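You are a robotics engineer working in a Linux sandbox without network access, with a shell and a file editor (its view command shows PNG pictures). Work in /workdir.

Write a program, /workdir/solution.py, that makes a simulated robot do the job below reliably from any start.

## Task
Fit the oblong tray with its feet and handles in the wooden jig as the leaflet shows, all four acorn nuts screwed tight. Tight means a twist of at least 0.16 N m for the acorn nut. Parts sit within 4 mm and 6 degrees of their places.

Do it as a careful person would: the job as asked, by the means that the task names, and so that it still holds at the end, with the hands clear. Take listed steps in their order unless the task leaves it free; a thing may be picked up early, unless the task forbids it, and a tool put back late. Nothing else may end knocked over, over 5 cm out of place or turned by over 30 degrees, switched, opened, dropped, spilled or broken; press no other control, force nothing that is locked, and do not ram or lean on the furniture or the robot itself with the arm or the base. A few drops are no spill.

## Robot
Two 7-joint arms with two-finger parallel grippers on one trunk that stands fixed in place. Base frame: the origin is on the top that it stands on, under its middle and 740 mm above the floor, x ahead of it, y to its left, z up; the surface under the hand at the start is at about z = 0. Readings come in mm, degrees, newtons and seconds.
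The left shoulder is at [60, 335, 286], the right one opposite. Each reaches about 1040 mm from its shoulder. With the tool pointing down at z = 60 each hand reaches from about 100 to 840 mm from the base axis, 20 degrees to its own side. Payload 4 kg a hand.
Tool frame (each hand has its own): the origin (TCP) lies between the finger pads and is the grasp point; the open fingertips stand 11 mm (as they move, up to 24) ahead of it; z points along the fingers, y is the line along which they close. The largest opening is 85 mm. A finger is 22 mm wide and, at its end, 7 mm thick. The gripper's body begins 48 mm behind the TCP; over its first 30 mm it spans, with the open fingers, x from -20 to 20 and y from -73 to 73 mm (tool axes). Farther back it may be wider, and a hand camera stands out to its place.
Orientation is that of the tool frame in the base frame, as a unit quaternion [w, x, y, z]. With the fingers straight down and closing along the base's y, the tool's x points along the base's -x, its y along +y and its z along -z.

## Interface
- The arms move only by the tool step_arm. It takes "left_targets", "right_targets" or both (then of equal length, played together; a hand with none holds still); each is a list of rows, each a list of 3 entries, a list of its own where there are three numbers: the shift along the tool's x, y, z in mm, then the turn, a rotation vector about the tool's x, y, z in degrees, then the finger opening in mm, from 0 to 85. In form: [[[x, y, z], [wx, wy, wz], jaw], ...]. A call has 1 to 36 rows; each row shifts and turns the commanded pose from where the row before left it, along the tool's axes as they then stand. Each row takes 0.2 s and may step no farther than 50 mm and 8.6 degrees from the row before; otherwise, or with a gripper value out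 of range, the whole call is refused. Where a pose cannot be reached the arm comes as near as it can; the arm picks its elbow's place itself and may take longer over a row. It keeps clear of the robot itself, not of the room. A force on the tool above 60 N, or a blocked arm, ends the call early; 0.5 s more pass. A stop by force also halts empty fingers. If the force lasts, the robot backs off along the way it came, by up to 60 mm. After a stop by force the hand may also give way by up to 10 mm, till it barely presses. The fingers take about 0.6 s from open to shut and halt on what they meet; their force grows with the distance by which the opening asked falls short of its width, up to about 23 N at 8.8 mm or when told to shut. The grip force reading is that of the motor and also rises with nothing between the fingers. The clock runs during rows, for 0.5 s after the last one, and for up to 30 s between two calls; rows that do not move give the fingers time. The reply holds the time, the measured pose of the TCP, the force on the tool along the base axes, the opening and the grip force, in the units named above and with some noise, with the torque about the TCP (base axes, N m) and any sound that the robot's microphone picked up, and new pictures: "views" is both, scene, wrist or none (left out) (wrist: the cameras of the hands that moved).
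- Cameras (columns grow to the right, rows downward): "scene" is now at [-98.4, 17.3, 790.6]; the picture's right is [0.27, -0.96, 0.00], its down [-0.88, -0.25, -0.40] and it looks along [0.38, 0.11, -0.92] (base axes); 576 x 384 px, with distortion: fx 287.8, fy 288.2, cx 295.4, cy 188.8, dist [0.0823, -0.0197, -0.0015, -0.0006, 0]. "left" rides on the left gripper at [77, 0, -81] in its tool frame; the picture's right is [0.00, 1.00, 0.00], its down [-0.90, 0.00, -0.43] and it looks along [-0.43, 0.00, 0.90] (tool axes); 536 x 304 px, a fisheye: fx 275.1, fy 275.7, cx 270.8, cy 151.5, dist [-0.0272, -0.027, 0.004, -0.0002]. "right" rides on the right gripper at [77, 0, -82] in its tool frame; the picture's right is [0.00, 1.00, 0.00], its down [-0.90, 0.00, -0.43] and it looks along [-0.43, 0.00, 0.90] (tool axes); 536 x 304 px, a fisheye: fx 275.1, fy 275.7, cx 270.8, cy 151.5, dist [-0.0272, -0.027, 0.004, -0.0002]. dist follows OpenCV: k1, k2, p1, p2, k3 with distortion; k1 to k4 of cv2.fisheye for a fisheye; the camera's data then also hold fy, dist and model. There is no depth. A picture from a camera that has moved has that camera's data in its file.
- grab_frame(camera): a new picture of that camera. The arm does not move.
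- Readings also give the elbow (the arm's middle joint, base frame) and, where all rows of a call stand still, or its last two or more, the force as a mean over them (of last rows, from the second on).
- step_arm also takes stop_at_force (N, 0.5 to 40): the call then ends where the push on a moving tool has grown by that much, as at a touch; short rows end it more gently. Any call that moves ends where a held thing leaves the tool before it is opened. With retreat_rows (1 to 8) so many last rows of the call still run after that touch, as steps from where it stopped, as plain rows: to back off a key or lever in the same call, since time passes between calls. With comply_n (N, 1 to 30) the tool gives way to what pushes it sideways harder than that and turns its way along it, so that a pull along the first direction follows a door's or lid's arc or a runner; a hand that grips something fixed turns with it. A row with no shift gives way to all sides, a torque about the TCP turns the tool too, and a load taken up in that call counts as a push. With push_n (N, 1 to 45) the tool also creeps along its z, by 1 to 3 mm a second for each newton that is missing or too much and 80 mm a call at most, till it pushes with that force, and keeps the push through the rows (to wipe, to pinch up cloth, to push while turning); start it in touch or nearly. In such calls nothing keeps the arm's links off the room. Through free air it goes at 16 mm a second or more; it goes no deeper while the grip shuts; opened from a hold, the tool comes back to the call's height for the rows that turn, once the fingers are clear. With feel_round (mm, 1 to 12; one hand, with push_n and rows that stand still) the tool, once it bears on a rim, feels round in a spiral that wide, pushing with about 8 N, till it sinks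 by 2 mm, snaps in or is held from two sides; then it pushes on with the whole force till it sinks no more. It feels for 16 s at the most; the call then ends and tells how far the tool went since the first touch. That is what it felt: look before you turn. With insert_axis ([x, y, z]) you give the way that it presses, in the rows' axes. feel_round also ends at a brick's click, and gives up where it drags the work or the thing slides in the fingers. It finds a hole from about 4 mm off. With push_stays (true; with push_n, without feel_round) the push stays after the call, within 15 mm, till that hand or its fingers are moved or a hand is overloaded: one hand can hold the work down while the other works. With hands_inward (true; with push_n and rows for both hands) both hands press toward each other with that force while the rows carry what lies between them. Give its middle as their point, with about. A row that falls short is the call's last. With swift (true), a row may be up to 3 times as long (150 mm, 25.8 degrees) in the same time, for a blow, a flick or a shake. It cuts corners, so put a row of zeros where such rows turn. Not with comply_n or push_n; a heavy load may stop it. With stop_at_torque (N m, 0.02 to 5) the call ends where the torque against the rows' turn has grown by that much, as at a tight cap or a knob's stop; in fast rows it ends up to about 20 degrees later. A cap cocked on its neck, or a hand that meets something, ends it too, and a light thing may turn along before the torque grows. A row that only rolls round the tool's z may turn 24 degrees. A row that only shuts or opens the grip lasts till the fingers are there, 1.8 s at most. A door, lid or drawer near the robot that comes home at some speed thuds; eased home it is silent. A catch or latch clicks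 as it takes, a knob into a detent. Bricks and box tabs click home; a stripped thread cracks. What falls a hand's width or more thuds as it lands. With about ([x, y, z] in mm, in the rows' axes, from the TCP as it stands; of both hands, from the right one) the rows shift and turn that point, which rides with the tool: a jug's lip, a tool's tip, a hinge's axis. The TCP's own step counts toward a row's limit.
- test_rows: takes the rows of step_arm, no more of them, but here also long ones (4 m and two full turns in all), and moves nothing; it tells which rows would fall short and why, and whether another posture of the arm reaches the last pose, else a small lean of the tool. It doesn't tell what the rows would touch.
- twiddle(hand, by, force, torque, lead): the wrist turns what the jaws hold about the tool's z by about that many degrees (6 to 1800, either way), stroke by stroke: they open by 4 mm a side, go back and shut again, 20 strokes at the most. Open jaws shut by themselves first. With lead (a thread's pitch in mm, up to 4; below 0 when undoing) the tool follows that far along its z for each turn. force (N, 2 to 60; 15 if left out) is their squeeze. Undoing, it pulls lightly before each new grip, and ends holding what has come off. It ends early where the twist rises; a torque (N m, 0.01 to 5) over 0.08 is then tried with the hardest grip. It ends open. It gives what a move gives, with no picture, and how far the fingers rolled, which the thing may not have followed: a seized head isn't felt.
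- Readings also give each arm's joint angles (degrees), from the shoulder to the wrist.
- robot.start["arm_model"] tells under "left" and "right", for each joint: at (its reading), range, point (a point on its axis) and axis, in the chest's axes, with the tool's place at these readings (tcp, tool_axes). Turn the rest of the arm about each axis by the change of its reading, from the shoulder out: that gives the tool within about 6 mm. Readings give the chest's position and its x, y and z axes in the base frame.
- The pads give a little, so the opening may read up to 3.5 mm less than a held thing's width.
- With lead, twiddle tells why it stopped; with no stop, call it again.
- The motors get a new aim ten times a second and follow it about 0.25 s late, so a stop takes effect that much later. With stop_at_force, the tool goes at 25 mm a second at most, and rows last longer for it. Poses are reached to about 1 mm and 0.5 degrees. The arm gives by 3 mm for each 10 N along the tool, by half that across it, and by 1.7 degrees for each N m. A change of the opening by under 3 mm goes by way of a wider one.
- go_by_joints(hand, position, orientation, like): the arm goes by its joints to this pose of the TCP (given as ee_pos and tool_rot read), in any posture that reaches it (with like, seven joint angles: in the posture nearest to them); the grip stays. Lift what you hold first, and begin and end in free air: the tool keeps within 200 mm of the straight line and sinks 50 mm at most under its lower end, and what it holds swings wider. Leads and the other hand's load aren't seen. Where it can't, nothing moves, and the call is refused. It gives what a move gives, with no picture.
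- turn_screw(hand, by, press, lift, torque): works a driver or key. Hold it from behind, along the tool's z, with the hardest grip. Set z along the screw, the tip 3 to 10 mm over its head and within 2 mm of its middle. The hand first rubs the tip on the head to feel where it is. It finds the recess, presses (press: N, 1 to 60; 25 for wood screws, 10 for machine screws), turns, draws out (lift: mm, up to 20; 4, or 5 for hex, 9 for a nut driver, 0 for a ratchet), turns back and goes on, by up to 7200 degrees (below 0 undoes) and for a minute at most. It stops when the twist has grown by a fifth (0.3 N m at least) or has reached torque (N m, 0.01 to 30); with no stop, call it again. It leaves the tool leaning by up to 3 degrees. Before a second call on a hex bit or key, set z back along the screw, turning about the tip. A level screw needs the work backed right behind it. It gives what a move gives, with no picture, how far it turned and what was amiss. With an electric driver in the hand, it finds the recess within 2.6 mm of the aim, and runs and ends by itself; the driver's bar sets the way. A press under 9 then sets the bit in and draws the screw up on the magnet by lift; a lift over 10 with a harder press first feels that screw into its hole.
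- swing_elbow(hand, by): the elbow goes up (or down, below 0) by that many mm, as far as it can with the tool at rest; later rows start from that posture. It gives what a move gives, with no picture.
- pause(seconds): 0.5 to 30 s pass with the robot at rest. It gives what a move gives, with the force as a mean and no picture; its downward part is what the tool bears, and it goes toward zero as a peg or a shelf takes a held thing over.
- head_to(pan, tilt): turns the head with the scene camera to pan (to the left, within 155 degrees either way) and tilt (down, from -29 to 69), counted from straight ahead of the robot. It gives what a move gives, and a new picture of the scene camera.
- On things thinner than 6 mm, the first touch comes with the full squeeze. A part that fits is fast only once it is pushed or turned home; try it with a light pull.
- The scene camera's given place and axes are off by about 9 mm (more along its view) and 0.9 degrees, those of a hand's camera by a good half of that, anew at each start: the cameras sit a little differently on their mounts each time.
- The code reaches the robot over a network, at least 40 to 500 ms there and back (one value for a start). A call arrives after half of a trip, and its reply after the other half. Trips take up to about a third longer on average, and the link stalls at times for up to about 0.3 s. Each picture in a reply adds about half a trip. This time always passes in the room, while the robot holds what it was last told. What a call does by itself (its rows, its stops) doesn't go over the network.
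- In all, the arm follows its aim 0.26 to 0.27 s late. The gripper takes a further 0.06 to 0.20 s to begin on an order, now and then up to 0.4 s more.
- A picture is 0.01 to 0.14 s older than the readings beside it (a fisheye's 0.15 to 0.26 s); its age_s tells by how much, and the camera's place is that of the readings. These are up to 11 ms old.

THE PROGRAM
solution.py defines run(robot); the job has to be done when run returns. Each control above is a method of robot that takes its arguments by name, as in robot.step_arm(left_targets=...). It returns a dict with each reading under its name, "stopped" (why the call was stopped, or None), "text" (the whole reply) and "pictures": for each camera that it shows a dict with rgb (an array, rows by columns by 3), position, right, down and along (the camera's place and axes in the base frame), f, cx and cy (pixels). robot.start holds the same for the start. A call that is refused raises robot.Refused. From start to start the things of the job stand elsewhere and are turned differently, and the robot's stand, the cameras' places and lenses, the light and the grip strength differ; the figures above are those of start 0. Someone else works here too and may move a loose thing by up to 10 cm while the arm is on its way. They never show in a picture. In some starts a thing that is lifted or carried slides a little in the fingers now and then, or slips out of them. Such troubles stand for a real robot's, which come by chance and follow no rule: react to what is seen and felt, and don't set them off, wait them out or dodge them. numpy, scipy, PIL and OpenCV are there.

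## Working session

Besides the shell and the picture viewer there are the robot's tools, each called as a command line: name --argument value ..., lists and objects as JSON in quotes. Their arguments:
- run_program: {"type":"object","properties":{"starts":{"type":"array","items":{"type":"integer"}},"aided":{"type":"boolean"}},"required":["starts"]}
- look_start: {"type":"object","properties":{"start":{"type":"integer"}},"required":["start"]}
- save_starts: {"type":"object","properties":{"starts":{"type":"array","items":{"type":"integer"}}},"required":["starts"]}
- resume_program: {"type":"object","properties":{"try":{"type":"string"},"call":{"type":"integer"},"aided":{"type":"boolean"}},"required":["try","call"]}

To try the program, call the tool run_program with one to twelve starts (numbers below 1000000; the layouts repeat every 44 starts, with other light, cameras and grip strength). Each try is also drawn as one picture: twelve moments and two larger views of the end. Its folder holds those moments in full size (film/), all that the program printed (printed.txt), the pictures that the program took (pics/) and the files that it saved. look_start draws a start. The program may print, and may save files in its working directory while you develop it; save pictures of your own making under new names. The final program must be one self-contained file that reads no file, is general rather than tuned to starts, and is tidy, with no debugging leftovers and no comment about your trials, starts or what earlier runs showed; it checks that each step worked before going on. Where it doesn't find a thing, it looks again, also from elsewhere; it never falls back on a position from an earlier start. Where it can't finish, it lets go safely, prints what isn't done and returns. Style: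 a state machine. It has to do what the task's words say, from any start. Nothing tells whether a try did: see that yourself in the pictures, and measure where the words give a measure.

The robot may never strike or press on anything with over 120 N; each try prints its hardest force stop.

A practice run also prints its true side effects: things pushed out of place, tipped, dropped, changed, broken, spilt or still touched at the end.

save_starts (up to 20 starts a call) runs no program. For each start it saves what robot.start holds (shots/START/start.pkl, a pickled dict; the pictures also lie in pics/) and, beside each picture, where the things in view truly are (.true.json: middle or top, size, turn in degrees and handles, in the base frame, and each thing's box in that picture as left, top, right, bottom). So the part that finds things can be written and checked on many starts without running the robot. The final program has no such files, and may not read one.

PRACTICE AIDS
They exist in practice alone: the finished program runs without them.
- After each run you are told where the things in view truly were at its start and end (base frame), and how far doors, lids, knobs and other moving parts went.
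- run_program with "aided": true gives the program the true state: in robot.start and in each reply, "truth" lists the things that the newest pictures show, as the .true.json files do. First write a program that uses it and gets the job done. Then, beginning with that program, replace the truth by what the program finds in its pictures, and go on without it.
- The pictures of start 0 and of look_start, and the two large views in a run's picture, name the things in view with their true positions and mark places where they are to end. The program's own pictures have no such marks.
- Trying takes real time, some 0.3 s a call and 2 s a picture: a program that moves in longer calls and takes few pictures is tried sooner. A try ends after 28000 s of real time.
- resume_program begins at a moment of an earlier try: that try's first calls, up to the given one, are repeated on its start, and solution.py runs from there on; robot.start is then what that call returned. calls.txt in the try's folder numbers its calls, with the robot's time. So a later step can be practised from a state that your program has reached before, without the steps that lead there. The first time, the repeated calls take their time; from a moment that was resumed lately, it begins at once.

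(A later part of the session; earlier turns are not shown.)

```bash
cd /workdir; cat src/l_motion.py src/j_grasp.py src/a_head.py
```

```text
# ---------------------------------------------------------------- getting about the bench

class Motion:
    """Moves the arms about the bench without touching anything; an idle arm waits at its resting place."""

    def __init__(self, rig, bench):
        self.rig, self.bench = rig, bench
        self.looks = []     # the target and the line of sight of each visit
        self.tried = []     # the tool poses at which a hand has gone for a part

    def space(self, arm, without=(), as_it_is=False):
        other = self.rig.other(arm)
        if as_it_is or other.load:
            balls = [carry_balls(other.tool, tool_balls(other.width, other.load)), other.links()]
        else:
            balls = [carry_balls(other.home, hand_balls(OPEN)),
                     link_balls(other.side, posture(other.side, other.home)[1], wrist_of(other.home))]
        return Space(arm.side, self.bench.blocks(without), np.vstack([TRUNK, np.vstack(balls) + (0, 0, 0, 20)]))

    def travel(self, arm, end, jaw=None):
        jaw = arm.jaw if jaw is None else jaw
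        for may_swing in (not arm.load, True):
            if may_swing:
                arm.raise_elbow()
            ways = self.space(arm, as_it_is=True).ways(arm.joints, arm.aim, end, max(jaw, arm.width), arm.load)
            way = next((way for way, _ in itertools.islice(ways, 4) if arm.manages(way)), None)
            if way:
                stop = arm.play(way, [jaw] * len(way))
                if stop:
                    raise Mishap(f'the {arm.side} arm was stopped on its way: {stop}')
                return
        raise NoWay(f'the {arm.side} arm finds no way to {place(end).round()}')

    def allows(self, arm, poses):
        """Whether the arm can follow the poses without its elbow touching anything."""
        poses = np.array([arm.aim, *poses])
        return self.space(arm).bears(poses, trace(arm.side, arm.joints, poses)[0]) and arm.manages(list(poses[1:]))

    def rest(self, arm):
        if not arm.resting and not arm.load:
            try:
                self.travel(arm, arm.home)
            except NoWay:
                arm.unwind()

    def go(self, arm, end, jaw=None):
        self.rest(self.rig.other(arm))
        self.travel(arm, end, jaw)

    def visit(self, target, distances=(230, 290, 360), arms=None, yaws=range(0, 360, 30)):
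        """A view of the target from a free hand's camera.

        Where it can be had, it is from another side than before, and toward the wall, so that no lamp glares on the metal.
        """
        options = []
        for arm in arms or [arm for arm in self.rig.arms if not arm.load]:
            tools, costs = viewpoints(target, distances, yaws)
            eyes, balls = (tools @ CAMERA)[:, :3, 3], tool_balls(max(arm.jaw, arm.width))
            costs += self.space(arm).cost(tools[:, None], balls + (0, 0, 0, 8)) + swing(tools, arm.aim) + 0.4 * arm.resting
            costs += 2 * ramp(unit(target - eyes) @ self.bench.wall[:3, 1], 0.3, -0.2)
            for before, sight in self.looks[-24:]:
                if np.linalg.norm(before - target) < 40:
                    costs += 2 * ramp(unit(target - eyes) @ sight, 0.75, 1)
            options += [(cost, arm, tool, eye) for cost, tool, eye in zip(costs, tools, eyes)
                        if np.isfinite(cost) and not behind_leaflet(self.bench.leaflet, eye, target)
                        and lowest(tool, balls) > CLUTTER]
        for _, arm, tool, eye in sorted(options, key=lambda option: option[0])[:12]:
            try:
                self.go(arm, tool)
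            except NoWay:
                continue
            self.looks.append((target, unit(target - eye)))
            return self.rig.look(arm.side)
        raise NoWay(f'no hand can look at {target.round()}')

    def rehearse(self, arm, part, transfer):
        """Whether the arm can get through a whole transfer."""
        self.rest(self.rig.other(arm))
        holds = holds_of(part.kind, part.fallen)
        pick, put = part.pose @ transfer.grasp, transfer.goal @ transfer.grasp
        load = Load(part.kind, inverse(transfer.grasp), holds.width)
        for there, joints in itertools.islice(self.space(arm).ways(arm.joints, arm.aim, pick @ shift(z=-HOVER), holds.opening), 1):
            joints = trace(arm.side, joints, np.array([pick, shift(z=12) @ pick]))[1]
            for onward, _ in self.space(arm, [part]).ways(joints, shift(z=12) @ pick, shift(z=25) @ put, holds.width, load):
                return arm.manages([*there, pick, *onward, put])
        return False

    def plan(self, part, goals, twist=False, most_skew=np.inf):
        """A transfer of the part to one of the goals that has been rehearsed, or None."""
        options = [(arm, [transfer for transfer in transfers(self.space(arm, [part]), part, goals, arm.aim, twist, self.tried)
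                          if transfer.skew <= most_skew]) for arm in self.rig.arms if len(goals)]
        for arm, ways in sorted(options, key=lambda option: option[1][0].cost + 0.4 * option[0].resting if option[1] else 0):
            failed = []
            arm.raise_elbow()
            for transfer in ways:
                if len(failed) < 10 and all(gap(transfer.grasp, grasp)[1] > 17 for grasp in failed):
                    if self.rehearse(arm, part, transfer):
                        return transfer
                    failed.append(transfer.grasp)
        return None

    def free_places(self, kind, near, without=()):
        """Poses on clear table, within easy reach of both arms if there are any such, for setting a part down."""
        points = FLOOR_PLAN[::4, ::4].reshape(-1, 2)
        reach = np.array([np.linalg.norm(points - shoulder[:2], axis=1) for shoulder in SHOULDER.values()])
        scores = np.abs(reach - 500).max(0) + 0.2 * np.linalg.norm(points - near[:2], axis=1)
        ahead = (plan_value(self.bench.top, points) > 90) & (points[:, 0] > 180)
        poses = np.array([upright(*point, 0, yaw) for point in points[ahead][np.argsort(scores[ahead])][:400]
                          for yaw in range(0, 360, 45)])
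        x, y, radius = {'tray': (55, 0, 130), 'handle': (0, 30, 70)}.get(kind, (0, 0, 65))
        balls = carry_balls(poses, np.array([(x, y, 15, radius), (-x, -y, 15, radius)]))
        space = self.space(self.rig.arms[0], without)
        clear = ((space.to_blocks(balls, space.frames[:, 2, 3] > 0).min(-1) > 0) & (plan_value(self.bench.top, balls) > radius)
                 & (tray_radius(self.bench.jig, balls[..., :3]) > 1 + radius / 150))
        chosen = []
        for pose in poses[clear.all(1)]:
            if len(chosen) < 32 and not any(0 < apart(pose, other) < 70 for other in chosen):
                chosen.append(pose)
        return np.array(chosen).reshape(-1, 4, 4)


# ---------------------------------------------------------------- ways to hold the parts

TIP = 24.2      # how far the nearly closed fingertips stand ahead of the TCP
PAD = 11.0      # half a pad's width
HOVER = 60.0    # how far back the hand stops to look before it grips
FIRST_TURN = 48.0       # given to a nut before the fingers first let go of it
STROKE_OPENING = 31


def pinch(frame, pitch, across, back):
    """The tool pose, closing along the frame's y, that has the frame's origin between its pads, `back` from the tips."""
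    return frame @ turn(y=pitch) @ DOWN @ shift(-across, 0, back - TIP)


def pinch_down_to(frame, pitch, depth, across=0.0):
    """A pinch whose lowest corner lies `depth` under the frame's origin."""
    sin, cos = np.sin(np.radians(pitch)), np.cos(np.radians(pitch))
    across -= 5 * sin
    return pinch(frame, pitch, across, (depth - PAD * abs(sin) - across * sin) / cos)


@dataclass
class Holds:
    """The ways to hold a part: tool poses in its frame, and how poor each is."""
    tools: np.ndarray
    costs: np.ndarray
    width: float        # what the opening reads with the part held
    opening: float      # before the grip
    release: float      # after it


@lru_cache(maxsize=None)
def holds_of(kind, fallen=False):
    pitches = (0, 10, -10, 20, -20, 30, -30, 40, -40, 50, -50)
    if fallen:
        height, across, back, sizes = {'foot': (22, 3.5, 6.5, (22.5, 42, 40)), 'nut': (17, 3.5, 6.5, (23.5, 42, 40)),
                                       'handle': (31, 7, 4, (47, 66, 64))}[kind]
        ways = [(pinch(upright(0, 0, height, yaw), sign * pitch, sign * across * (pitch < 60), back), abs(pitch - 45) / 15)
                for yaw in range(0, 360, 180 if kind == 'handle' else 15) for pitch in (35, 45, 55, 72, 90) for sign in (1, -1)]
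    elif kind == 'tray':
        sizes = (3.5, 14, 14)
        ways = [(pinch_down_to(turn(z=side) @ shift(x, -87.7, 6.3) @ turn(x=33) @ upright(0, 0, 11, yaw), pitch, 11),
                 (pitch / 25) ** 2 + (x / 16) ** 2)
                for side in (0, 180) for yaw in (0, 180) for x in (0, 12, -12, 24, -24) for pitch in pitches]
    elif kind == 'handle':
        sizes = (12, 36, 26)
        ways = [(pinch(upright(0, 0, 44.5, yaw), pitch, 0, TIP - 2), (pitch / 35) ** 2)
                for yaw in (90, 270) for pitch in pitches + (60, -60)]
    else:
        height, depth, sizes = {'foot': (22, 13, (22.5, 38, 36)), 'nut': (13, 10, (23.5, 38, 32))}[kind]
        ways = [(pinch_down_to(upright(0, 0, height, yaw), pitch, depth, across), (pitch / 25) ** 2 + (across / 6) ** 2)
                for yaw in range(0, 360, 15) for pitch in pitches for across in ((0, 5, -5) if abs(pitch) < 15 else (0,))]
    return Holds(*map(np.array, zip(*ways)), *sizes)


def stops_round(tools, back, up):
    """For each tool pose: itself, drawn back along the fingers, and lifted."""
    return np.stack([tools, tools @ shift(z=-back / 2), tools @ shift(z=-back), shift(z=up) @ tools], 1)


def turned_about(pivot, angle):
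    """A turn about the upright through a pose, clockwise as seen from above."""
    return shift(*place(pivot)) @ turn(z=-angle) @ shift(*-place(pivot))


def equivalents(kind, pose):
    return np.array([pose @ turn(z=yaw) for yaw in range(0, 360, SYMMETRY[kind])])


def as_it_lies(kind, pose):
    """A part's pose, turned as it is, on the table with its middle over the origin."""
    return shift(*-carry(pose, middle(kind))[:2], -underside(kind, pose)) @ pose


@dataclass
class Transfer:
    """A way for one arm to take a part to a goal."""
    cost: float
    skew: float         # the share of the cost that is due to a poor hold
    side: str
    grasp: np.ndarray   # the tool's pose in the part's frame
    goal: np.ndarray


def place_costs(space, places, release, twist_about=None):
    stops = stops_round(places, 40, 25)
    if twist_about is not None:
        stops = np.concatenate([stops] + [turned_about(twist_about, share * FIRST_TURN) @ stops[:, :1] for share in (0.5, 1)], 1)
    return space.cost(stops, hand_balls(release))


def transfers(space, part, goals, tool, twist, tried):
    """The best ways for the space's arm, with its tool at `tool`, to take the part to a goal and maybe twist it there.

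    It shuns the tool poses that have been tried before.
    """
    holds = holds_of(part.kind, part.fallen)
    picks = part.pose @ holds.tools
    costs = holds.costs + swing(picks, tool) + space.cost(stops_round(picks, HOVER, 15), hand_balls(holds.opening))
    costs += space.blindness(stops_round(picks, HOVER, 15)[:, :3], part.centre).sum(1)
    if part.fallen:
        costs += np.where(picks[:, 2, 2] > -0.5, np.inf, 4 * np.abs(picks[:, 2, 1]))
    for before in tried:
        costs += 3 * ((np.linalg.norm(picks[:, :3, 3] - place(before), axis=1) < 20) & (swing(picks, before) < 0.06))
    order, found = np.argsort(costs)[:np.count_nonzero(np.isfinite(costs))], []
    for batch in (order[first:first + 24] for first in range(0, len(order), 24)):
        places = (goals[:, None] @ holds.tools[batch]).reshape(-1, 4, 4)
        extra = place_costs(space, places, holds.release, goals[0] if twist else None)
        turns = posture(space.side, places)[0] - np.tile(posture(space.side, picks[batch])[0], (len(goals), 1))
        extra += np.abs(turns).max(1) / (100 if part.kind == 'tray' else 700)
        found += [Transfer(total.min(), holds.costs[index], space.side, holds.tools[index], goals[total.argmin()])
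                  for index, total in zip(batch, (costs[batch] + extra.reshape(len(goals), -1)).T) if np.isfinite(total.min())]
        if len(found) >= 30:
            break
    return sorted(found, key=lambda transfer: transfer.cost)


@dataclass
class Stroke:
    """A way to turn a nut beside its handle: the tool rolls to and fro about a pose that closes across the handle."""
    tool: np.ndarray
    first: int
    last: int
    cost: float = 0.0

    def at(self, roll):
        return self.tool @ turn(z=roll)

    def roll_of(self, tool):
        return yaw_of(inverse(self.tool) @ tool)

    def rows(self, start, end):
        """The poses from one roll to another; the first, which hardly moves, gives the fingers time."""
        return [self.at(roll) for roll in np.linspace(start, end, int(np.ceil(abs(end - start) / 23.9)) + 1)]


def strokes(space, nut, tool):
    """The strokes that the space's arm, with its tool at `tool`, has room for."""
    found = []
    outward = stance_of(space.side, nut @ DOWN)[0]
    for lean, across, (first, last) in itertools.product((0, 3, 6), (90, 270), ((-47, 47), (-47, 0), (0, 47), (-23, 23))):
        leaning = turn(z=outward) @ turn(y=-lean) @ turn(z=yaw_of(nut) - outward + across)
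        stroke = Stroke(shift(*carry(nut, (0, 0, 13))) @ leaning @ DOWN @ shift(z=-16), first, last)
        along = np.array([stroke.at(roll) for roll in np.linspace(first, last, 9)])
        stops = np.concatenate([along, along[[0, -1]] @ shift(z=-40)])
        stroke.cost = space.cost(stops[None], hand_balls(STROKE_OPENING))[0] + lean + 94 / (last - first) + swing(along[:1], tool)[0]
        found.append(stroke)
    return [stroke for stroke in found if np.isfinite(stroke.cost)]
"""Fits the footed tray together in its jig: four feet, the tray, two handles, four acorn nuts.

Lengths are in mm and angles in degrees.  A pose is a 4 x 4 matrix in the base frame.
"""
import itertools
from collections import Counter
from contextlib import suppress
from dataclasses import dataclass, field
from functools import cached_property, lru_cache

import cv2
import numpy as np
from scipy.spatial.distance import cdist
from scipy.spatial.transform import Rotation


# ---------------------------------------------------------------- poses

def vec(*values):
    return np.array(values, float)


def shift(x=0.0, y=0.0, z=0.0):
    pose = np.eye(4)
    pose[:3, 3] = x, y, z
    return pose


def turn(x=0.0, y=0.0, z=0.0):
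    """A turn about the origin, given as a rotation vector."""
    pose = np.eye(4)
    pose[:3, :3] = cv2.Rodrigues(np.radians(vec(x, y, z)))[0]
    return pose


def upright(x, y, z=0.0, yaw=0.0):
    return shift(x, y, z) @ turn(z=yaw)


def inverse(pose):
    result = np.eye(4)
    result[:3, :3] = pose[:3, :3].T
    result[:3, 3] = -pose[:3, :3].T @ pose[:3, 3]
    return result


def carry(pose, points):
    """The points of a pose's own frame, in the frame that the pose is given in."""
    return np.asarray(points, float) @ pose[:3, :3].T + pose[:3, 3]


def nudged(pose, twist):
    """The pose, shifted by twist[:3] and turned about its own origin by twist[3:], on the outer axes."""
    result = turn(*twist[3:]) @ pose
    result[:3, 3] = pose[:3, 3] + twist[:3]
    return result


def twist_between(start, end):
    """The twist that nudges one pose into the other."""
    rotation = Rotation.from_matrix(end[:3, :3] @ start[:3, :3].T)
    return np.r_[end[:3, 3] - start[:3, 3], rotation.as_rotvec(degrees=True)]


def gap(one, other):
    """How far apart two poses are: distance and angle."""
    twist = twist_between(one, other)
    return np.linalg.norm(twist[:3]), np.linalg.norm(twist[3:])


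def place(pose):
    return pose[:3, 3].copy()


def yaw_of(pose):
    return np.degrees(np.arctan2(pose[1, 0], pose[0, 0]))


def tilt_of(pose):
    return np.degrees(np.arccos(np.clip(pose[2, 2], -1, 1)))


def apart(one, other):
    """The level distance between two poses."""
    return np.linalg.norm(one[:2, 3] - other[:2, 3])


def unit(vectors):
    return vectors / (np.linalg.norm(vectors, axis=-1, keepdims=True) + 1e-12)
```

```bash
cd /workdir; cat src/i_arm.py src/e_fit.py; cat dev/x_slip.py; cat dev/load.py; cat tmp/lg.sh; cat tmp/looks.py
```

```text
# ---------------------------------------------------------------- moving the arms

class Mishap(Exception):
    """A step that didn't work out; its text says why."""


class NoWay(Mishap):
    """An arm can't get somewhere; it hasn't set out."""


def line(start, end, step, turn_step=7.6):
    """Poses on the straight way to the end, at most `step` and `turn_step` apart."""
    distance, angle = gap(start, end)
    count = int(np.ceil(max(distance / step, angle / turn_step, 1e-3)))
    twist = twist_between(start, end)
    return [nudged(start, twist * (n + 1) / count) for n in range(count)]


def rows_of(start, poses, jaws):
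    rows = []
    for before, after, jaw in zip([start, *poses], poses, jaws):
        twist = twist_between(np.eye(4), inverse(before) @ after).round(4)
        rows.append([twist[:3].tolist(), twist[3:].tolist(), float(jaw)])
    return rows


class Arm:
    """One arm: `aim` is where it settles for what it was last told, `load` the part in its fingers."""

    def __init__(self, rig, side):
        self.rig, self.side = rig, side
        self.aim, self.jaw, self.load = self.tool, min(self.width, OPEN), None
        self.samples = 0
        self.home = shift(300, 305 * OUTWARD[side], 830) @ turn(y=-35) @ turn(z=180) @ DOWN @ shift(z=HAND)

    def read(self, name):
        return self.rig.reading[f'{self.side}_{name}']

    @property
    def tool(self):
        w, *xyz = self.read('tool_rot')
        pose = shift(*self.read('ee_pos'))
        pose[:3, :3] = Rotation.from_quat([*xyz, w]).as_matrix()
        return pose

    @property
    def width(self):
        return float(np.clip(self.read('gripper_width'), 0, OPEN))

    @property
    def joints(self):
        return vec(*self.read('joint angles'))

    @property
    def resting(self):
        return gap(self.aim, self.home)[0] < 30

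    @property
    def holding(self):
        return self.load is not None and self.width > max(0.35 * self.load.width, self.load.width - 12)

    def links(self):
        return link_balls(self.side, vec(*self.read('elbow')), wrist_of(self.tool))

    def resume(self):
        """Takes up the measured pose as the aim, after a call that didn't end where it was told."""
        self.aim, self.samples = self.tool, 0

    def play(self, poses, jaws=None, **options):
        """Runs through the poses, a row each; returns why it stopped early, or None."""
        jaws = [self.jaw] * len(poses) if jaws is None else jaws
        for first in range(0, len(poses), 36):
            chunk = poses[first:first + 36]
            rows = rows_of(self.aim, chunk, jaws[first:])
            reply = self.rig.call('step_arm', **{f'{self.side}_targets': rows}, **options)
            distance, angle = gap(self.aim, chunk[-1])
            self.aim, self.jaw = chunk[-1], rows[-1][2]
            short = any('out of reach' in key for key in reply)
            if reply['stopped'] or short or 'push_n' in options:
                self.resume()
                if self.load and not self.holding:
                    raise Mishap(f'the {self.load.kind} has slipped out of the fingers')
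                return reply['stopped'] or ('out of reach' if short else None)
            if 'stop_at_torque' in options:
                return None
            self.samples = 1 if distance > 45 or angle > 15 else min(self.samples + 1, 3)
        self.aim = nudged(self.aim, twist_between(self.aim, self.tool) / self.samples)
        return None

    def glide(self, end, step=20.0, **options):
        return self.play(line(self.aim, end, step, min(7.6, step / 2)), **options)

    def move(self, end, step=20.0, **options):
        """A glide that has to get to its end."""
        stop = self.glide(end, step, **options)
        if stop:
            raise Mishap(f'the {self.side} arm was stopped: {stop}')

    def grip(self, jaw):
        self.rig.call('step_arm', **{f'{self.side}_targets': rows_of(self.aim, [self.aim], [jaw])})
        self.jaw = jaw

    def manages(self, poses):
        """Whether the robot itself expects to follow these poses."""
        poses = poses[::-1][::(len(poses) - 1) // 36 + 1][::-1]
        reply = self.rig.call('test_rows', **{f'{self.side}_targets': rows_of(self.aim, poses, [self.jaw] * 36)})
        return not any('fall short' in key for key in reply)

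    def raise_elbow(self):
        """Brings the elbow back to the top of its swing, where the plans expect it."""
        best = posture(self.side, self.tool)[1]
        if np.linalg.norm(best - self.read('elbow')) > 60:
            self.rig.call('swing_elbow', hand=self.side, by=float(best[2] - self.read('elbow')[2]))

    def unwind(self):
        """From any posture in free air: up, and by the joints to the resting place."""
        stance = stance_of(self.side, self.tool)
        self.glide(tools_at(self.side, np.array([[*stance[:2], max(stance[2], 380), *stance[3:]]]))[0], 35)
        x, y, z, w = Rotation.from_matrix(self.home[:3, :3]).as_quat().tolist()
        self.rig.call('go_by_joints', hand=self.side, position=place(self.home).tolist(), orientation=[w, x, y, z],
                      like=posture(self.side, self.home)[0].tolist())
        self.resume()


class Rig:
    """The link to the robot: its latest readings, its arms and its cameras."""

    def __init__(self, robot):
        self.robot, self.reading = robot, dict(robot.start)
        self.arms = [Arm(self, side) for side in SIDES]
        self.cameras = {name: Camera(table_colour(picture)) for name, picture in robot.start['pictures'].items()}

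    def call(self, control, **arguments):
        try:
            reply = getattr(self.robot, control)(**arguments)
        except self.robot.Refused as refusal:
            raise Mishap(f'{control} was refused: {refusal}') from refusal
        self.reading.update(reply)
        return reply

    def other(self, arm):
        return self.arms[arm is self.arms[0]]

    def view_of(self, name, picture):
        balls, blocks = [TRUNK], []
        for arm in self.arms:
            balls.append(arm.links())
            if arm.side == name:
                blocks = [carry(arm.tool, corners) for corners in finger_blocks(arm.width)]
            else:
                balls.append(carry_balls(arm.tool, hand_balls(round(arm.width))))
        return View(picture, self.cameras[name], np.vstack(balls), blocks)

    def look(self, name):
        """A new view from that camera, once the arms have come to rest."""
        self.call('pause', seconds=0.7)
        return self.view_of(name, self.call('grab_frame', camera=name)['pictures'][name])


# ---------------------------------------------------------------- fitting a thing's edges to pictures

def ring(points):
    """The segments of a closed line."""
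    return np.stack([points, np.roll(points, -1, 0)], 1)


def square(x, y, half_x, half_y, z):
    return box((x - half_x, x + half_x), (y - half_y, y + half_y), (z,))[[0, 1, 3, 2]]


# Edges other than the silhouette; seen from above, the thing lies to their right.
CREASES = {
    'jig': np.vstack([ring(square(0, 0, *JIG_HALF, JIG_EDGE))]
                     + [ring(square(x, y, POCKET_HALF, POCKET_HALF, JIG_EDGE - 0.5)[::-1]) for x, y in STUDS]),
    'holes': np.vstack([ring(lathe([(3.7, 1.5)], 16) + (x, y, 0)) for x, y in STUDS]),
    'leaflet': ring(sheet_points((-210, 210), (0, 265))[[0, 1, 3, 2]]),
}


def silhouette(kind, pose, eye):
    """The outline of each convex piece as seen from the eye: its corners, and its walls of sight."""
    eye = carry(inverse(pose), eye)
    ahead = unit(middle(kind) - eye)
    across = unit(np.cross(ahead, (0.3, 0.4, 0.1)))
    axes = np.stack([across, np.cross(ahead, across)], 1)
    outlines = []
    for piece in SHAPES[kind]:
        flat = (piece - eye) @ axes / np.maximum((piece - eye) @ ahead, 1.0)[:, None]
        corners = piece[cv2.convexHull(flat.astype(np.float32), returnPoints=False)[:, 0]]
        outlines.append((corners, unit(np.cross(corners - eye, np.roll(corners, -1, 0) - eye))))
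    return eye, outlines


def edge_points(kind, pose, lens):
    """Points along the edges that the lens sees, in the thing's frame, and the edges' directions."""
    if kind in CREASES:
        segments, outlines = CREASES[kind], []
    else:
        eye, outlines = silhouette(kind, pose, place(lens.pose))
        segments = np.vstack([ring(corners) for corners, _ in outlines])
    ends = lens.project(carry(pose, segments))
    run = np.r_[0, np.cumsum(np.linalg.norm(ends[:, 1] - ends[:, 0], axis=1))]
    spots = np.interp(np.linspace(0, run[-1], int(np.clip(run[-1] / 2, 30, 260)) + 2)[1:-1], run, np.arange(len(run)))
    first, last = np.swapaxes(segments[spots.astype(int)], 0, 1)
    points, directions = first + (last - first) * (spots % 1)[:, None], unit(last - first)
    shown = np.ones(len(points), bool)
    for _, walls in outlines:
        shown &= np.min((points - eye) @ walls.T, 1) < 0.05
    return points[shown], directions[shown]


class Edges:
    """Where a view shows the edges of a thing that is about at the given pose, looked for within `reach` pixels."""

    def __init__(self, view, kind, pose, reach):
        self.view = view
        points, directions = edge_points(kind, pose, view.lens)
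        pixels = view.lens.project(carry(pose, points))
        along = unit(view.lens.project(carry(pose, points + 0.1 * directions)) - pixels)
        outward = np.c_[along[:, 1], -along[:, 0]]
        offsets = np.arange(-reach - 2, reach + 2.1, 0.5)
        lines = (pixels[:, None] + outward[:, None] * offsets[:, None]).astype(np.float32)

        def across(image):
            return cv2.remap(image, lines[..., 0], lines[..., 1], cv2.INTER_CUBIC)

        inside = across(view.contrast(kind))
        clear = across(view.clear.astype(np.float32)) > 0.9
        fall = (inside[:, :-8] + inside[:, 2:-6] - inside[:, 6:-2] - inside[:, 8:]) / 2 * (clear[:, 1:-7] & clear[:, 7:-1])
        colours = across(view.smooth)
        slope = np.linalg.norm(colours[:, 3:-5] - colours[:, 5:-3], axis=-1)
        offsets = offsets[4:-4]
        rough = np.argmax(fall * (1 - 0.3 * np.abs(offsets) / reach), 1)
        near = np.abs(offsets - offsets[rough, None]) < 1.1
        rows, best = np.arange(len(points)), np.clip(np.argmax(slope * near, 1), 1, len(offsets) - 2)
        before, peak, after = (slope[rows, best + k] for k in (-1, 0, 1))
        found = offsets[best] + np.clip(0.25 * (before - after) / np.minimum(before - 2 * peak + after, -1e-6), -0.5, 0.5)
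        both_sides = len(offsets) // 2 + np.array([1, 7])
        in_view = clear[:, both_sides].all(1) & (across(view.washed_out)[:, both_sides].min(1) < 0.5)
        good = in_view & (fall[rows, rough] > 0.15)
        self.points, self.outward = points[good], outward[good]
        self.pixels = (pixels + outward * found[:, None])[good]
        self.expected, self.total = np.count_nonzero(in_view), len(points)

    def misfit(self, pose):
        return np.sum((self.view.lens.project(carry(pose, self.points)) - self.pixels) * self.outward, 1)


def settle(measure, slack, reaches):
    """The numbers that bring a model's edges onto those seen; `slack` is how far each may be from zero.

    measure(numbers, reach) looks for the edges and returns their misfit as a function of the numbers.
    """
    numbers, free = np.zeros(len(slack)), np.flatnonzero(slack)
    stiffness = np.diag(1 / np.asarray(slack, float)[free] ** 2)
    for reach in reaches:
        misfit = measure(numbers, reach)
        errors = misfit(numbers)
        slopes = np.stack([(misfit(numbers + 0.05 * np.eye(len(slack))[k]) - errors) / 0.05 for k in free], 1)
        step = np.zeros(len(free))
        for scale in reach * vec(1, 0.6, 0.4, 0.25, 0.25):
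            weighted = slopes.T / (1 + ((errors + slopes @ step) / scale) ** 2)
            step = -np.linalg.solve(weighted @ slopes + stiffness, weighted @ errors + stiffness @ numbers[free])
        numbers[free] += step
    return numbers


@dataclass
class Fit:
    pose: np.ndarray
    match: float    # the share of the edges in view that the pictures bear out
    seen: float     # the share of all edges that are in view
    snug: float     # like the match, but each edge counts for more the nearer it is


def fit(kind, pose, views, slack, reaches=(5, 3, 2, 1.5), axes=np.eye(4), frames=None):
    """Refines a pose by a twist about the thing's middle, on the given axes.

    With `frames`, the pose is one in a moving frame, which stood at frames[k] for views[k].
    """
    pivot = shift(*carry(pose, middle(kind)))
    pivot[:3, :3] = axes[:3, :3]
    frames = frames or [np.eye(4)] * len(views)

    def moved(twist):
        return pivot @ shift(*twist[:3]) @ turn(*twist[3:]) @ inverse(pivot) @ pose

    def measure(twist, reach):
        edges[:] = [Edges(view, kind, frame @ moved(twist), reach) for view, frame in zip(views, frames)]
        return misfit

    def misfit(twist):
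        return np.concatenate([seen.misfit(frame @ moved(twist)) for seen, frame in zip(edges, frames)])

    edges = []
    twist = settle(measure, slack, reaches)
    expected = sum(seen.expected for seen in edges)
    errors = np.abs(misfit(twist))
    return Fit(moved(twist), np.count_nonzero(errors < 1) / max(expected, 1), expected / sum(seen.total for seen in edges),
               np.sum(1 / (1 + (errors / 0.5) ** 2)) / max(expected, 1))


def calibrate(jig, views):
    """Refines the jig's pose and the mounts of the views' cameras together; returns the pose and each view's match."""
    cameras = list({id(view.camera): view.camera for view in views}.values())
    mounts = np.array([camera.mount for camera in cameras])

    def apply(numbers):
        for camera, mount in zip(cameras, mounts + numbers[3:].reshape(-1, 6)):
            camera.mount = mount
        for view in views:
            view.refocus()
        return nudged(jig, vec(*numbers[:2], 0, 0, 0, numbers[2]))

    def measure(numbers, reach):
        pose = apply(numbers)
        edges[:] = [Edges(view, 'jig', pose, reach) for view in views]
        return misfit

    def misfit(numbers):
        pose = apply(numbers)
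        return np.concatenate([seen.misfit(pose) for seen in edges])

    edges = []
    pose = apply(settle(measure, np.r_[30, 30, 5, [4, 4, 4, 0.4, 0.4, 0.4] * len(cameras)], (22, 16, 10, 6, 3, 2, 1.5, 1.5)))
    return pose, [np.count_nonzero(np.abs(seen.misfit(pose)) < 1) / max(seen.expected, 1) for seen in edges]
# practice harness: let go of carried parts at random moments, to test the recovery
_H = dict(rng=None, n=0)
_travel0 = Motion.travel
def _travel(self, arm, end, jaw=None):
    if _H['rng'] is None: _H['rng'] = np.random.default_rng(int(abs(self.bench.jig[0, 3]) * 1000) % 9973)
    rng = _H['rng']
    if arm.load and _S['state'] == 'carry' and _H['n'] < 3 and rng.random() < {'tray': 0.3, 'foot': 0.15, 'handle': 0.25, 'nut': 0.2}[arm.load.kind]:
        way = next((w for w, _ in itertools.islice(self.space(arm, as_it_is=True).ways(arm.joints, arm.aim, end, arm.width, arm.load), 4) if arm.manages(w)), None)
        if way:
            _H['n'] += 1; n = len(way); k = int(rng.integers(max(1, n - 4), n + 1) if rng.random() < 0.6 else rng.integers(1, n + 1))
            arm.play(way[:k]); kind = arm.load.kind; at = arm.tool @ arm.load.pose
            arm.grip(arm.width + (25 if kind == 'tray' else 10)); self.rig.call('pause', seconds=1.5); arm.grip(0)
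            print(f'HARNESS drop {kind} at {_ps(at)} row {k}/{n} width {arm.width}')
            if not arm.holding: raise Mishap(f'the {kind} has slipped out of the fingers')
    return _travel0(self, arm, end, jaw)
Motion.travel = _travel
import glob as _g, sys as _s, pickle, json, time
_s.path.insert(0,'/workdir/tmp')
from mont import mont
for _f in sorted(_g.glob('/workdir/src/[a-z]_*.py')): exec(compile(open(_f).read(),_f,'exec'))
np.set_printoptions(precision=2,suppress=True,linewidth=200)
def start(s): return pickle.load(open(f'/workdir/shots/{s}/start.pkl','rb'))
def snap(r,n):
    d=pickle.load(open(_g.glob(f'/workdir/runs/{r:03d}*/snap_{n:03d}_*')[0],'rb')); return d
def truth(s):
    out=[]
    for c in('scene','left','right'):
        for t in json.load(open(f'/workdir/shots/{s}/pics/000_{c}.true.json'))['things']:
            if not any(t['name']==o['name'] and np.allclose(t['centre'],o['centre'],atol=3) for o in out): out.append(t)
    return out
def tool_of(r,side):
    q=r[side+'_tool_rot']; T=shift(*r[side+'_ee_pos']); T[:3,:3]=Rotation.from_quat([*q[1:],q[0]]).as_matrix(); return T
MOUNT0={'left':vec(3.54,-12.16,-10.15,-0.49,-0.5,0.04),'right':vec(-0.75,-0.72,0.02,-0.27,0,-0.26),'scene':vec(1.96,-0.7,8,-0.26,0.17,0.1)}
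_cams={}
def cams(s):
    if s not in _cams:
        st=start(s); _cams[s]={c:Camera(table_colour(st['pictures'][c]),MOUNT0[c].copy() if s==0 else np.zeros(6)) for c in('scene','left','right')}
    return _cams[s]
def mkview(pic,r,name,cam):
    B=[TRUNK]; blocks=[]
    for side in SIDES:
        T=tool_of(r,side); w=min(85,max(0,r[side+'_gripper_width']))
        if side==name: blocks=[carry(T,b) for b in finger_blocks(w)]
        else: B.append(carry_balls(T,hand_balls(round(w))))
        B.append(link_balls(side,vec(*r[side+'_elbow']),wrist_of(T)))
    return View(pic,cam,np.vstack(B),blocks)
def startview(s,name):
    st=start(s); return mkview(st['pictures'][name],st,name,cams(s)[name])
def snapview(r,n):
    d=snap(r,n); p=d['pic']
    name='scene' if p['model']!='fisheye' else min(SIDES,key=lambda s:np.linalg.norm(vec(*d['last'][s+'_ee_pos'])-p['position']))
    v=mkview(p,d['last'],name,cams(0)[name]); v.tool=tool_of(d['last'],name) if name!='scene' else None; v.truth=d.get('truth'); v.last=d['last']
    return v
def draw(view,items,k=2,crop=None,reach=1.5):
    im=cv2.resize((255*np.clip(view.picture['rgb']/255.,0,1)**0.75).astype(np.uint8)[...,::-1],None,fx=k,fy=k,interpolation=cv2.INTER_CUBIC)
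    for kind,pose in items:
        P,_=edge_points(kind,pose,view.lens)
        for u in view.lens.project(carry(pose,P)): cv2.circle(im,tuple(np.round((u+.5)*k-.5).astype(int)),1 if k>3 else 0,(255,0,0),-1)
        if reach:
            for u in Edges(view,kind,pose,reach).pixels: cv2.circle(im,tuple(np.round((u+.5)*k-.5).astype(int)),1 if k>3 else 0,(0,255,0),-1)
    if crop:
        c=view.lens.project(carry(items[0][1],middle(items[0][0])))*k
        im=cv2.getRectSubPix(im,crop,(float(round(c[0])),float(round(c[1]))))
    return im
def tpose(t):
    """true pose of an upright thing"""
    return upright(*t['centre'][:2],t['foot_top_z'][0],t['yaw'])
KIND={'tray foot':'foot','oblong tray':'tray','tray handle':'handle','acorn nut':'nut','leaflet':'leaflet'}
def ps(P): return f"{place(P).round(2)} yaw {yaw_of(P):.2f} tilt {tilt_of(P):.2f}"
def home(side): return shift(300, 305 * OUTWARD[side], 830) @ turn(y=-35) @ turn(z=180) @ DOWN @ shift(z=HAND)
def parked(side):
    T=home(side); return np.vstack([carry_balls(T,hand_balls(40)),link_balls(side,posture(side,T)[1],wrist_of(T))])
def truebench(s,L=None):
    L=L or pickle.load(open('/workdir/dev/layouts.pkl','rb')); l=L[s]; T=truth(s)
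    tray=[tpose(t) for t in T if 'oblong' in t['name']][0]
    lf=[tpose(t) for t in T if 'leaflet' in t['name']][0]
    jig=l.get('cjig')
    if jig is None: jig=shift(*(place(tray)-place(l['tray']))*(0.8,0.8,0))@l['jig']
    b=Bench(l['top'],jig,lf,l.get('cwall',l['wall']@shift(y=10)))
    b.loose=[Thing(KIND[t['name']],tpose(t),1.0,True) for t in T if KIND.get(t['name']) in SEAT_HEIGHT]; b.slots=slots_of(jig)
    return b
import zlib
def look(run,n,final_mount=True):
    D=sorted(_g.glob(f'/workdir/runs/{run}*'),key=len)[0]; d=pickle.loads(zlib.decompress(open(f'{D}/look_{n:03d}.pkl','rb').read()))
    d['pic']['rgb']=cv2.imdecode(d['pic']['rgb'],1); mount=d['mount']
    if final_mount and not mount.any():
        st=sorted(_g.glob(f'{D}/state_*'))
        if st: mount=state(st[0])['cameras'][d['name']].mount
    v=mkview(d['pic'],d['last'],d['name'],Camera(d['wood'],mount)); v.d=d; v.truth=d['truth']; v.number=n
    if d['name']!='scene': v.tool=tool_of(d['last'],d['name'])
    if d['bench']:
        B=d['bench']; v.bench=Bench(B['top'].astype(float),B['jig'],B['leaflet'],B['wall'],[Thing(*p) for p in B['loose']],slots_of(B['jig']))
        for s,f in zip(v.bench.slots,B['filled']): s.filled=f
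        v.bench.untouched=B.get('untouched',False)
    return v
class _U(pickle.Unpickler):
    def persistent_load(self,n): return globals()[n]
def state(f):
    import io; return _U(io.BytesIO(zlib.decompress(open(f,'rb').read()))).load()
#!/bin/bash
# lg.sh RUN FROM TO : log lines between sim times
awk -v a=$2 -v b=$3 '/^\[[0-9]+s/{t=substr($1,2)+0} t>=a && t<=b' /workdir/runs/$1/log.txt | sed -E "s/, 'hardest press[^}]*so far': '[0-9]+ N'//; s/, 'stops so far': [0-9]+//" | grep -v "^ *#[0-9]* [a-z_]* {'\(hardest press of base, trunk or arm so far': '[0-9]* N'\|stops so far': [0-9]*\)}$" | grep -v "swing {" | cut -c1-${4:-250}
exec(open('dev/load.py').read())
import sys
cols=int(sys.argv[1]); sc=float(sys.argv[2]); ims=[]
for a in sys.argv[3:]:
    r,n=a.split(':')
    for k in n.split(','):
        for j in (range(int(k.split('-')[0]),int(k.split('-')[1])+1) if '-' in k else [int(k)]):
            v=look(r,j); im=(255*(v.picture['rgb'][...,::-1]/255.)**0.8).astype(np.uint8).copy(); cv2.putText(im,f"{r} L{j} {v.d['state']} {v.d['name']}",(5,15),0,0.5,(0,255,0)); ims.append(im)
mont(ims,'tmp/m.png',cols,sc)
```

```bash
cd /workdir; ls runs | grep 031; for s in 20 21; do echo == $s; sed -n 1,400p runs/031_start$s/log.txt | awk '/^\[[0-9]+s/{t=$1} /plan |HARNESS|^[a-z]|examine|loose|stock/{print t,$0}' | cut -c1-190 | head -60; done
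```

```text
031_start13
031_start14
031_start16
031_start17
031_start18
031_start19
031_start20
031_start21
031_start22
031_start23
031_start24
031_start25
== 20
[23s       loose tray (914.2 -73.9 0.0 y2.3 t0.0) q0.00 
[23s       loose foot (115.2 -222.3 0.0 y54.8 t0.0) q0.23 
[23s       loose handle (452.9 -152.6 0.0 y124.2 t0.0) q0.66 sure
[23s       loose foot (178.7 -16.9 0.0 y-14.9 t0.0) q0.71 sure
[23s       loose handle (486.7 155.4 0.0 y81.9 t0.0) q0.67 sure
[23s       loose foot (595.0 145.0 0.0 y74.2 t0.0) q0.83 sure
[23s       loose nut (317.9 92.3 0.0 y2.9 t0.0) q0.94 sure
[23s       loose nut (290.4 161.5 0.0 y-6.7 t0.0) q0.73 sure
[23s       loose foot (262.8 18.0 0.0 y6.6 t0.0) q0.73 sure
[23s       loose nut (192.2 -131.8 0.0 y-0.5 t0.0) q0.75 sure
[23s       loose nut (385.0 65.6 0.0 y3.5 t0.0) q0.75 sure
[119s [119s #76 cpu11] take_stock
[119s       fit examine_tray L17 tray (912.1 -70.1 0.0 y2.2 t0.0) m0.82 s1.00 d[-0.   0.2  0.   0.   0.   0.1] err[-1.9 -0.1 -0.4 y0.2 T0 z0]
[119s       examine_tray L[17, 18] -> tray (912.1 -70.3 -1.5 y2.1 t0.4) q0.94 err[-1.8 -0.3 -1.9 y0.1 T0 z0]
[145s [145s #86 cpu11] take_stock
[152s [152s #90 cpu12] take_stock
[152s       stock handle (452.9 -152.6 0.0 y124.2 t0.0) q0.66 sure
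[152s       stock foot (178.7 -16.9 0.0 y-14.9 t0.0) q0.71 sure
[152s       stock handle (486.7 155.4 0.0 y81.9 t0.0) q0.67 sure
[152s       stock foot (595.0 145.0 0.0 y74.2 t0.0) q0.83 sure
[152s       stock nut (317.9 92.3 0.0 y2.9 t0.0) q0.94 sure
[152s       stock nut (290.4 161.5 0.0 y-6.7 t0.0) q0.73 sure
[152s       stock foot (262.8 18.0 0.0 y6.6 t0.0) q0.73 sure
[152s       stock nut (192.2 -131.8 0.0 y-0.5 t0.0) q0.75 sure
[152s       stock nut (385.0 65.6 0.0 y3.5 t0.0) q0.75 sure
[152s       stock tray (912.1 -70.3 -1.5 y2.1 t0.4) q1.00 sure
[152s       stock foot (116.8 -226.0 0.0 y32.0 t0.0) q1.02 sure
[152s       plan tray (912.1 -70.3 -1.5 y2.1 t0.4) q1.00 -> None: left cost 1.9 skew 1.4 goal (912.0 -40.0 0.0 y0.0 t0.0)
[176s the left arm was stopped on its way: stopped in row 8 (left hand): the arm was blocked; the commanded pose is now the measured one
[183s HARNESS drop tray at (911.4 21.6 52.8 y0.2 t0.1) row 5/7 width 0.2
[183s the tray has slipped out of the fingers
[196s [196s #115 cpu12] take_stock
[196s       fit examine_tray L22 tray (914.5 21.5 0.0 y0.7 t0.0) m0.84 s0.90 d[-0.1  0.2  0.   0.   0.  -0.1] err[-1.5 0.5 -0.4 y-0.3 T0 z0]
[196s       examine_tray L[22, 23] -> tray (914.5 21.5 0.0 y0.7 t0.0) q0.84 err[-1.5 0.5 -0.4 y-0.3 T0 z0]
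[208s [208s #124 cpu13] take_stock
[208s       stock handle (452.9 -152.6 0.0 y124.2 t0.0) q0.66 sure
[208s       stock foot (178.7 -16.9 0.0 y-14.9 t0.0) q0.71 sure
[208s       stock handle (486.7 155.4 0.0 y81.9 t0.0) q0.67 sure
[208s       stock foot (595.0 145.0 0.0 y74.2 t0.0) q0.83 sure
[208s       stock nut (317.9 92.3 0.0 y2.9 t0.0) q0.94 sure
[208s       stock nut (290.4 161.5 0.0 y-6.7 t0.0) q0.73 sure
[208s       stock foot (262.8 18.0 0.0 y6.6 t0.0) q0.73 sure
[208s       stock nut (192.2 -131.8 0.0 y-0.5 t0.0) q0.75 sure
[208s       stock nut (385.0 65.6 0.0 y3.5 t0.0) q0.75 sure
[208s       stock foot (116.8 -226.0 0.0 y32.0 t0.0) q1.02 sure
[208s       stock tray (914.5 21.5 0.0 y0.7 t0.0) q1.00 sure
[208s       plan foot (262.8 18.0 0.0 y6.6 t0.0) q0.73 -> foot 1: left cost 0.5 skew 0.2 goal (446.9 -81.7 11.0 y90.0 t0.0)
[234s the foot has slipped out of the fingers
[241s [241s #141 cpu14] take_stock
[241s       examine L[26, 27] at [410. -73.  24.] -> NONE
[241s       examine L[26, 27, 28] at [410. -73.  24.] -> NONE
[269s [269s #155 cpu15] take_stock
[269s       examine L[29, 30] at [339. -38.  24.] -> foot (338.9 -37.6 0.0 y41.2 t0.0) q0.90 err[-1.1 0.4 -0.5 y0.2 T0 z0]
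[290s [290s #166 cpu15] take_stock
[290s       stock handle (452.9 -152.6 0.0 y124.2 t0.0) q0.66 sure
[290s       stock foot (178.7 -16.9 0.0 y-14.9 t0.0) q0.71 sure
[290s       stock handle (486.7 155.4 0.0 y81.9 t0.0) q0.67 sure
[290s       stock foot (595.0 145.0 0.0 y74.2 t0.0) q0.83 sure
[290s       stock nut (317.9 92.3 0.0 y2.9 t0.0) q0.94 sure
[290s       stock nut (290.4 161.5 0.0 y-6.7 t0.0) q0.73 sure
== 21
[22s       loose tray (943.7 36.4 0.0 y3.3 t0.0) q0.00 
[22s       loose nut (107.0 114.1 0.0 y-0.8 t0.0) q0.22 
[22s       loose handle (439.5 -140.6 0.0 y107.7 t0.0) q0.71 sure
[22s       loose foot (210.4 -145.2 0.0 y21.0 t0.0) q0.56 sure
[22s       loose foot (290.6 -133.6 0.0 y23.3 t0.0) q0.92 sure
[22s       loose foot (568.9 168.3 0.0 y35.5 t0.0) q0.80 sure
[22s       loose handle (350.5 11.5 0.0 y96.0 t0.0) q0.81 sure
[22s       loose nut (464.4 172.4 0.0 y1.1 t0.0) q0.82 sure
[22s       loose nut (296.6 239.4 0.0 y-0.6 t0.0) q0.62 sure
[22s       loose foot (238.9 59.5 0.0 y47.7 t0.0) q0.70 sure
[22s       loose nut (366.7 -68.9 0.0 y-0.8 t0.0) q1.08 sure
[104s [104s #76 cpu10] take_stock
[104s       fit examine_tray L17 tray (937.1 36.2 0.0 y2.2 t0.0) m0.72 s0.98 d[-0.6 -0.   0.   0.   0.   0. ] err[-0.9 -0.8 -0.4 y-0.8 T0 z0]
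[104s       examine_tray L[17, 18] -> tray (937.7 36.2 -1.9 y2.1 t0.8) q0.91 err[-0.3 -1.0 -2.3 y-0.9 T0 z0]
[126s [126s #86 cpu11] take_stock
[139s [139s #92 cpu11] take_stock
[139s       stock handle (439.5 -140.6 0.0 y107.7 t0.0) q0.71 sure
[139s       stock foot (210.4 -145.2 0.0 y21.0 t0.0) q0.56 sure
[139s       stock foot (290.6 -133.6 0.0 y23.3 t0.0) q0.92 sure
[139s       stock foot (568.9 168.3 0.0 y35.5 t0.0) q0.80 sure
[139s       stock handle (350.5 11.5 0.0 y96.0 t0.0) q0.81 sure
[139s       stock nut (464.4 172.4 0.0 y1.1 t0.0) q0.82 sure
[139s       stock nut (296.6 239.4 0.0 y-0.6 t0.0) q0.62 sure
[139s       stock nut (366.7 -68.9 0.0 y-0.8 t0.0) q1.08 sure
[139s       stock tray (937.7 36.2 -1.9 y2.1 t0.8) q1.00 sure
[139s       stock foot (238.9 60.4 0.0 y46.3 t0.0) q0.98 sure
[139s       stock nut (110.8 116.5 0.0 y19.7 t0.0) q1.21 sure
[139s       plan tray (937.7 36.2 -1.9 y2.1 t0.8) q1.00 -> None: left cost 1.9 skew 1.4 goal (912.0 56.0 0.0 y0.0 t0.0)
[160s HARNESS drop tray at (914.6 57.0 61.9 y0.2 t0.3) row 6/8 width 0.1
[160s the tray has slipped out of the fingers
[170s [170s #113 cpu12] take_stock
[170s       fit examine_tray L22 tray (913.1 56.9 0.0 y0.3 t0.0) m0.72 s0.90 d[-0.4  0.5  0.   0.   0.  -0.2] err[-0.9 -1.1 -0.4 y-0.7 T0 z0]
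[170s       examine_tray L[22, 23] -> tray (913.1 56.9 0.0 y0.3 t0.0) q0.72 err[-0.9 -1.1 -0.4 y-0.7 T0 z0]
[190s [190s #122 cpu12] take_stock
[190s       stock handle (439.5 -140.6 0.0 y107.7 t0.0) q0.71 sure
[190s       stock foot (210.4 -145.2 0.0 y21.0 t0.0) q0.56 sure
[190s       stock foot (290.6 -133.6 0.0 y23.3 t0.0) q0.92 sure
[190s       stock foot (568.9 168.3 0.0 y35.5 t0.0) q0.80 sure
[190s       stock handle (350.5 11.5 0.0 y96.0 t0.0) q0.81 sure
[190s       stock nut (464.4 172.4 0.0 y1.1 t0.0) q0.82 sure
[190s       stock nut (296.6 239.4 0.0 y-0.6 t0.0) q0.62 sure
[190s       stock nut (366.7 -68.9 0.0 y-0.8 t0.0) q1.08 sure
[190s       stock foot (238.9 60.4 0.0 y46.3 t0.0) q0.98 sure
[190s       stock nut (110.8 116.5 0.0 y19.7 t0.0) q1.21 sure
[190s       stock tray (913.1 56.9 0.0 y0.3 t0.0) q1.00 sure
[190s       plan foot (568.9 168.3 0.0 y35.5 t0.0) q0.80 -> foot 1: left cost 0.1 skew 0.0 goal (651.5 21.4 11.0 y0.0 t0.0)
[221s       plan foot (290.6 -133.6 0.0 y23.3 t0.0) q0.92 -> foot 2: left cost 0.3 skew 0.2 goal (651.6 -82.6 11.0 y90.0 t0.0)
[269s the foot 2 does not go in
[309s [309s #197 cpu14] take_stock
[309s       examine L[34, 35] at [528. 120.  23.] -> foot (526.1 120.2 0.0 y84.4 t0.0) q0.80 err[0.1 -0.8 -0.5 y-2.6 T0 z0]
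[316s [316s #205 cpu16] take_stock
[316s       stock handle (439.5 -140.6 0.0 y107.7 t0.0) q0.71 sure
[316s       stock foot (210.4 -145.2 0.0 y21.0 t0.0) q0.56 sure
[316s       stock handle (350.5 11.5 0.0 y96.0 t0.0) q0.81 sure
[316s       stock nut (464.4 172.4 0.0 y1.1 t0.0) q0.82 sure
[316s       stock nut (296.6 239.4 0.0 y-0.6 t0.0) q0.62 sure
[316s       stock nut (366.7 -68.9 0.0 y-0.8 t0.0) q1.08 sure
[316s       stock foot (238.9 60.4 0.0 y46.3 t0.0) q0.98 sure
[316s       stock nut (110.8 116.5 0.0 y19.7 t0.0) q1.21 sure
[316s       stock tray (913.1 56.9 0.0 y0.3 t0.0) q1.00 sure
```

```bash
cd /workdir; tmp/lg.sh 031_start21 221 310 260; echo; tmp/lg.sh 031_start20 152 184 300
```

```text
[221s #146 cpu13] choose
      plan foot (290.6 -133.6 0.0 y23.3 t0.0) q0.92 -> foot 2: left cost 0.3 skew 0.2 goal (651.6 -82.6 11.0 y90.0 t0.0)
[223s #148 cpu14] approach
      relocate L28 foot was err[-0.4 -0.6 -0.5 y1.3 T0 z0] -> (290.7 -134.3 0.0 y23.7 t0.0) err[-0.3 -1.3 -0.5 y1.7 T0 z0]
[228s #152 cpu14] grasp
      fit gripped L29 foot (290.8 -135.1 0.0 y26.5 t0.0) m0.68 s0.60 d[ 0.1 -0.7  0.   0.   0.   2.8] err[-0.2 -1.1 -0.5 y2.5 T2 z0]
[238s #159 cpu14] carry
[241s #161 cpu14] seat
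      HELD foot  err[1.9 -0.3 -0.7 y1.9 T2 z32] w 23.0 23.0
      lowered: off goal [ 0.6 -0.1  6.1 -0.   0.1  0.2] F[-0.3, 0.7, 0.0] w23.0 touch
      lowered: off goal [ 0.3 -0.3  6.1  0.2  0.1  0. ] F[0.6, 0.1, 0.9] w23.0 touch
      lowered: off goal [ 0.  -0.6  6.4 -0.1 -0.1 -0.1] F[0.0, -1.6, 1.6] w23.0 touch
[266s #172 cpu14] carry
[269s #176 cpu14] seat
      HELD foot  err[0.9 -1.0 -1.6 y3.1 T1 z33] w 23.0 23.0
      lowered: off goal [ 1.  -0.5  5.4  0.  -0.   0.1] F[1.0, -0.8, 0.5] w23.0 touch
      lowered: off goal [-0.7  0.6  5.6 -0.1 -0.1 -0.3] F[-0.1, -0.8, 1.0] w23.0 touch
      lowered: off goal [ 0.8  0.8  5.8 -0.  -0.1  0.3] F[3.1, -0.9, 0.3] w23.0 touch
the foot 2 does not go in
[295s #187 cpu14] recover
[295s #187 cpu14] put_away
[298s #189 cpu14] carry
[300s #191 cpu14] set_down
      HELD foot  err[1.0 -1.3 -1.5 y2.8 T2 z25] w 23.0 23.0
      lowered: off goal [-0.3 -0.1 -0.7  0.3 -0.3 -0.3] F[-0.6, -0.4, -0.2] w23.0 touch
[309s #197 cpu14] choose
[309s #197 cpu14] take_stock
[309s #197 cpu14] study
      fit at_rest L34 foot (526.1 120.2 0.0 y84.4 t0.0) m0.76 s1.00 d[0.1 0.3 0.  0.  0.  2.1] err[0.1 -0.8 -0.5 y-2.6 T0 z0]
      examine L[34, 35] at [528. 120.  23.] -> foot (526.1 120.2 0.0 y84.4 t0.0) q0.80 err[0.1 -0.8 -0.5 y-2.6 T0 z0]
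      spot L34 
      spot L35 

[152s #90 cpu12] take_stock
      stock handle (452.9 -152.6 0.0 y124.2 t0.0) q0.66 sure
      stock foot (178.7 -16.9 0.0 y-14.9 t0.0) q0.71 sure
      stock handle (486.7 155.4 0.0 y81.9 t0.0) q0.67 sure
      stock foot (595.0 145.0 0.0 y74.2 t0.0) q0.83 sure
      stock nut (317.9 92.3 0.0 y2.9 t0.0) q0.94 sure
      stock nut (290.4 161.5 0.0 y-6.7 t0.0) q0.73 sure
      stock foot (262.8 18.0 0.0 y6.6 t0.0) q0.73 sure
      stock nut (192.2 -131.8 0.0 y-0.5 t0.0) q0.75 sure
      stock nut (385.0 65.6 0.0 y3.5 t0.0) q0.75 sure
      stock tray (912.1 -70.3 -1.5 y2.1 t0.4) q1.00 sure
      stock foot (116.8 -226.0 0.0 y32.0 t0.0) q1.02 sure
[152s #90 cpu12] choose
      plan tray (912.1 -70.3 -1.5 y2.1 t0.4) q1.00 -> None: left cost 1.9 skew 1.4 goal (912.0 -40.0 0.0 y0.0 t0.0)
[157s #93 cpu12] approach
      fit relocate L20 tray (917.0 -72.9 -1.5 y2.6 t0.4) m0.72 s0.69 d[ 4.9 -2.6  0.  -0.   0.   0.5] err[3.1 -2.9 -1.9 y0.6 T0 z0]
      relocate L20 tray was err[-1.8 -0.3 -1.9 y0.1 T0 z0] -> (912.1 -70.3 -1.5 y2.1 t0.4) err[-1.8 -0.3 -1.9 y0.1 T0 z0]
[164s #97 cpu12] grasp
      fit relocate L21 tray (917.9 -74.1 -1.5 y2.7 t0.4) m0.79 s0.57 d[ 5.8 -3.8  0.   0.  -0.   0.6] err[4.0 -4.1 -1.9 y0.7 T0 z0]
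      relocate L21 tray was err[-1.8 -0.3 -1.9 y0.1 T0 z0] -> (912.1 -70.3 -1.5 y2.1 t0.4) err[-1.8 -0.3 -1.9 y0.1 T0 z0]
[176s #104 cpu12] carry
      #106 step_arm {'STOP': 'stopped in row 8 (left hand): the arm was blocked; the commanded pose is now the measured one'}
the left arm was stopped on its way: stopped in row 8 (left hand): the arm was blocked; the commanded pose is now the measured one
[179s #106 cpu12] recover
[179s #106 cpu12] put_away
[183s #108 cpu12] carry
HARNESS drop tray at (911.4 21.6 52.8 y0.2 t0.1) row 5/7 width 0.2
the tray has slipped out of the fingers
```

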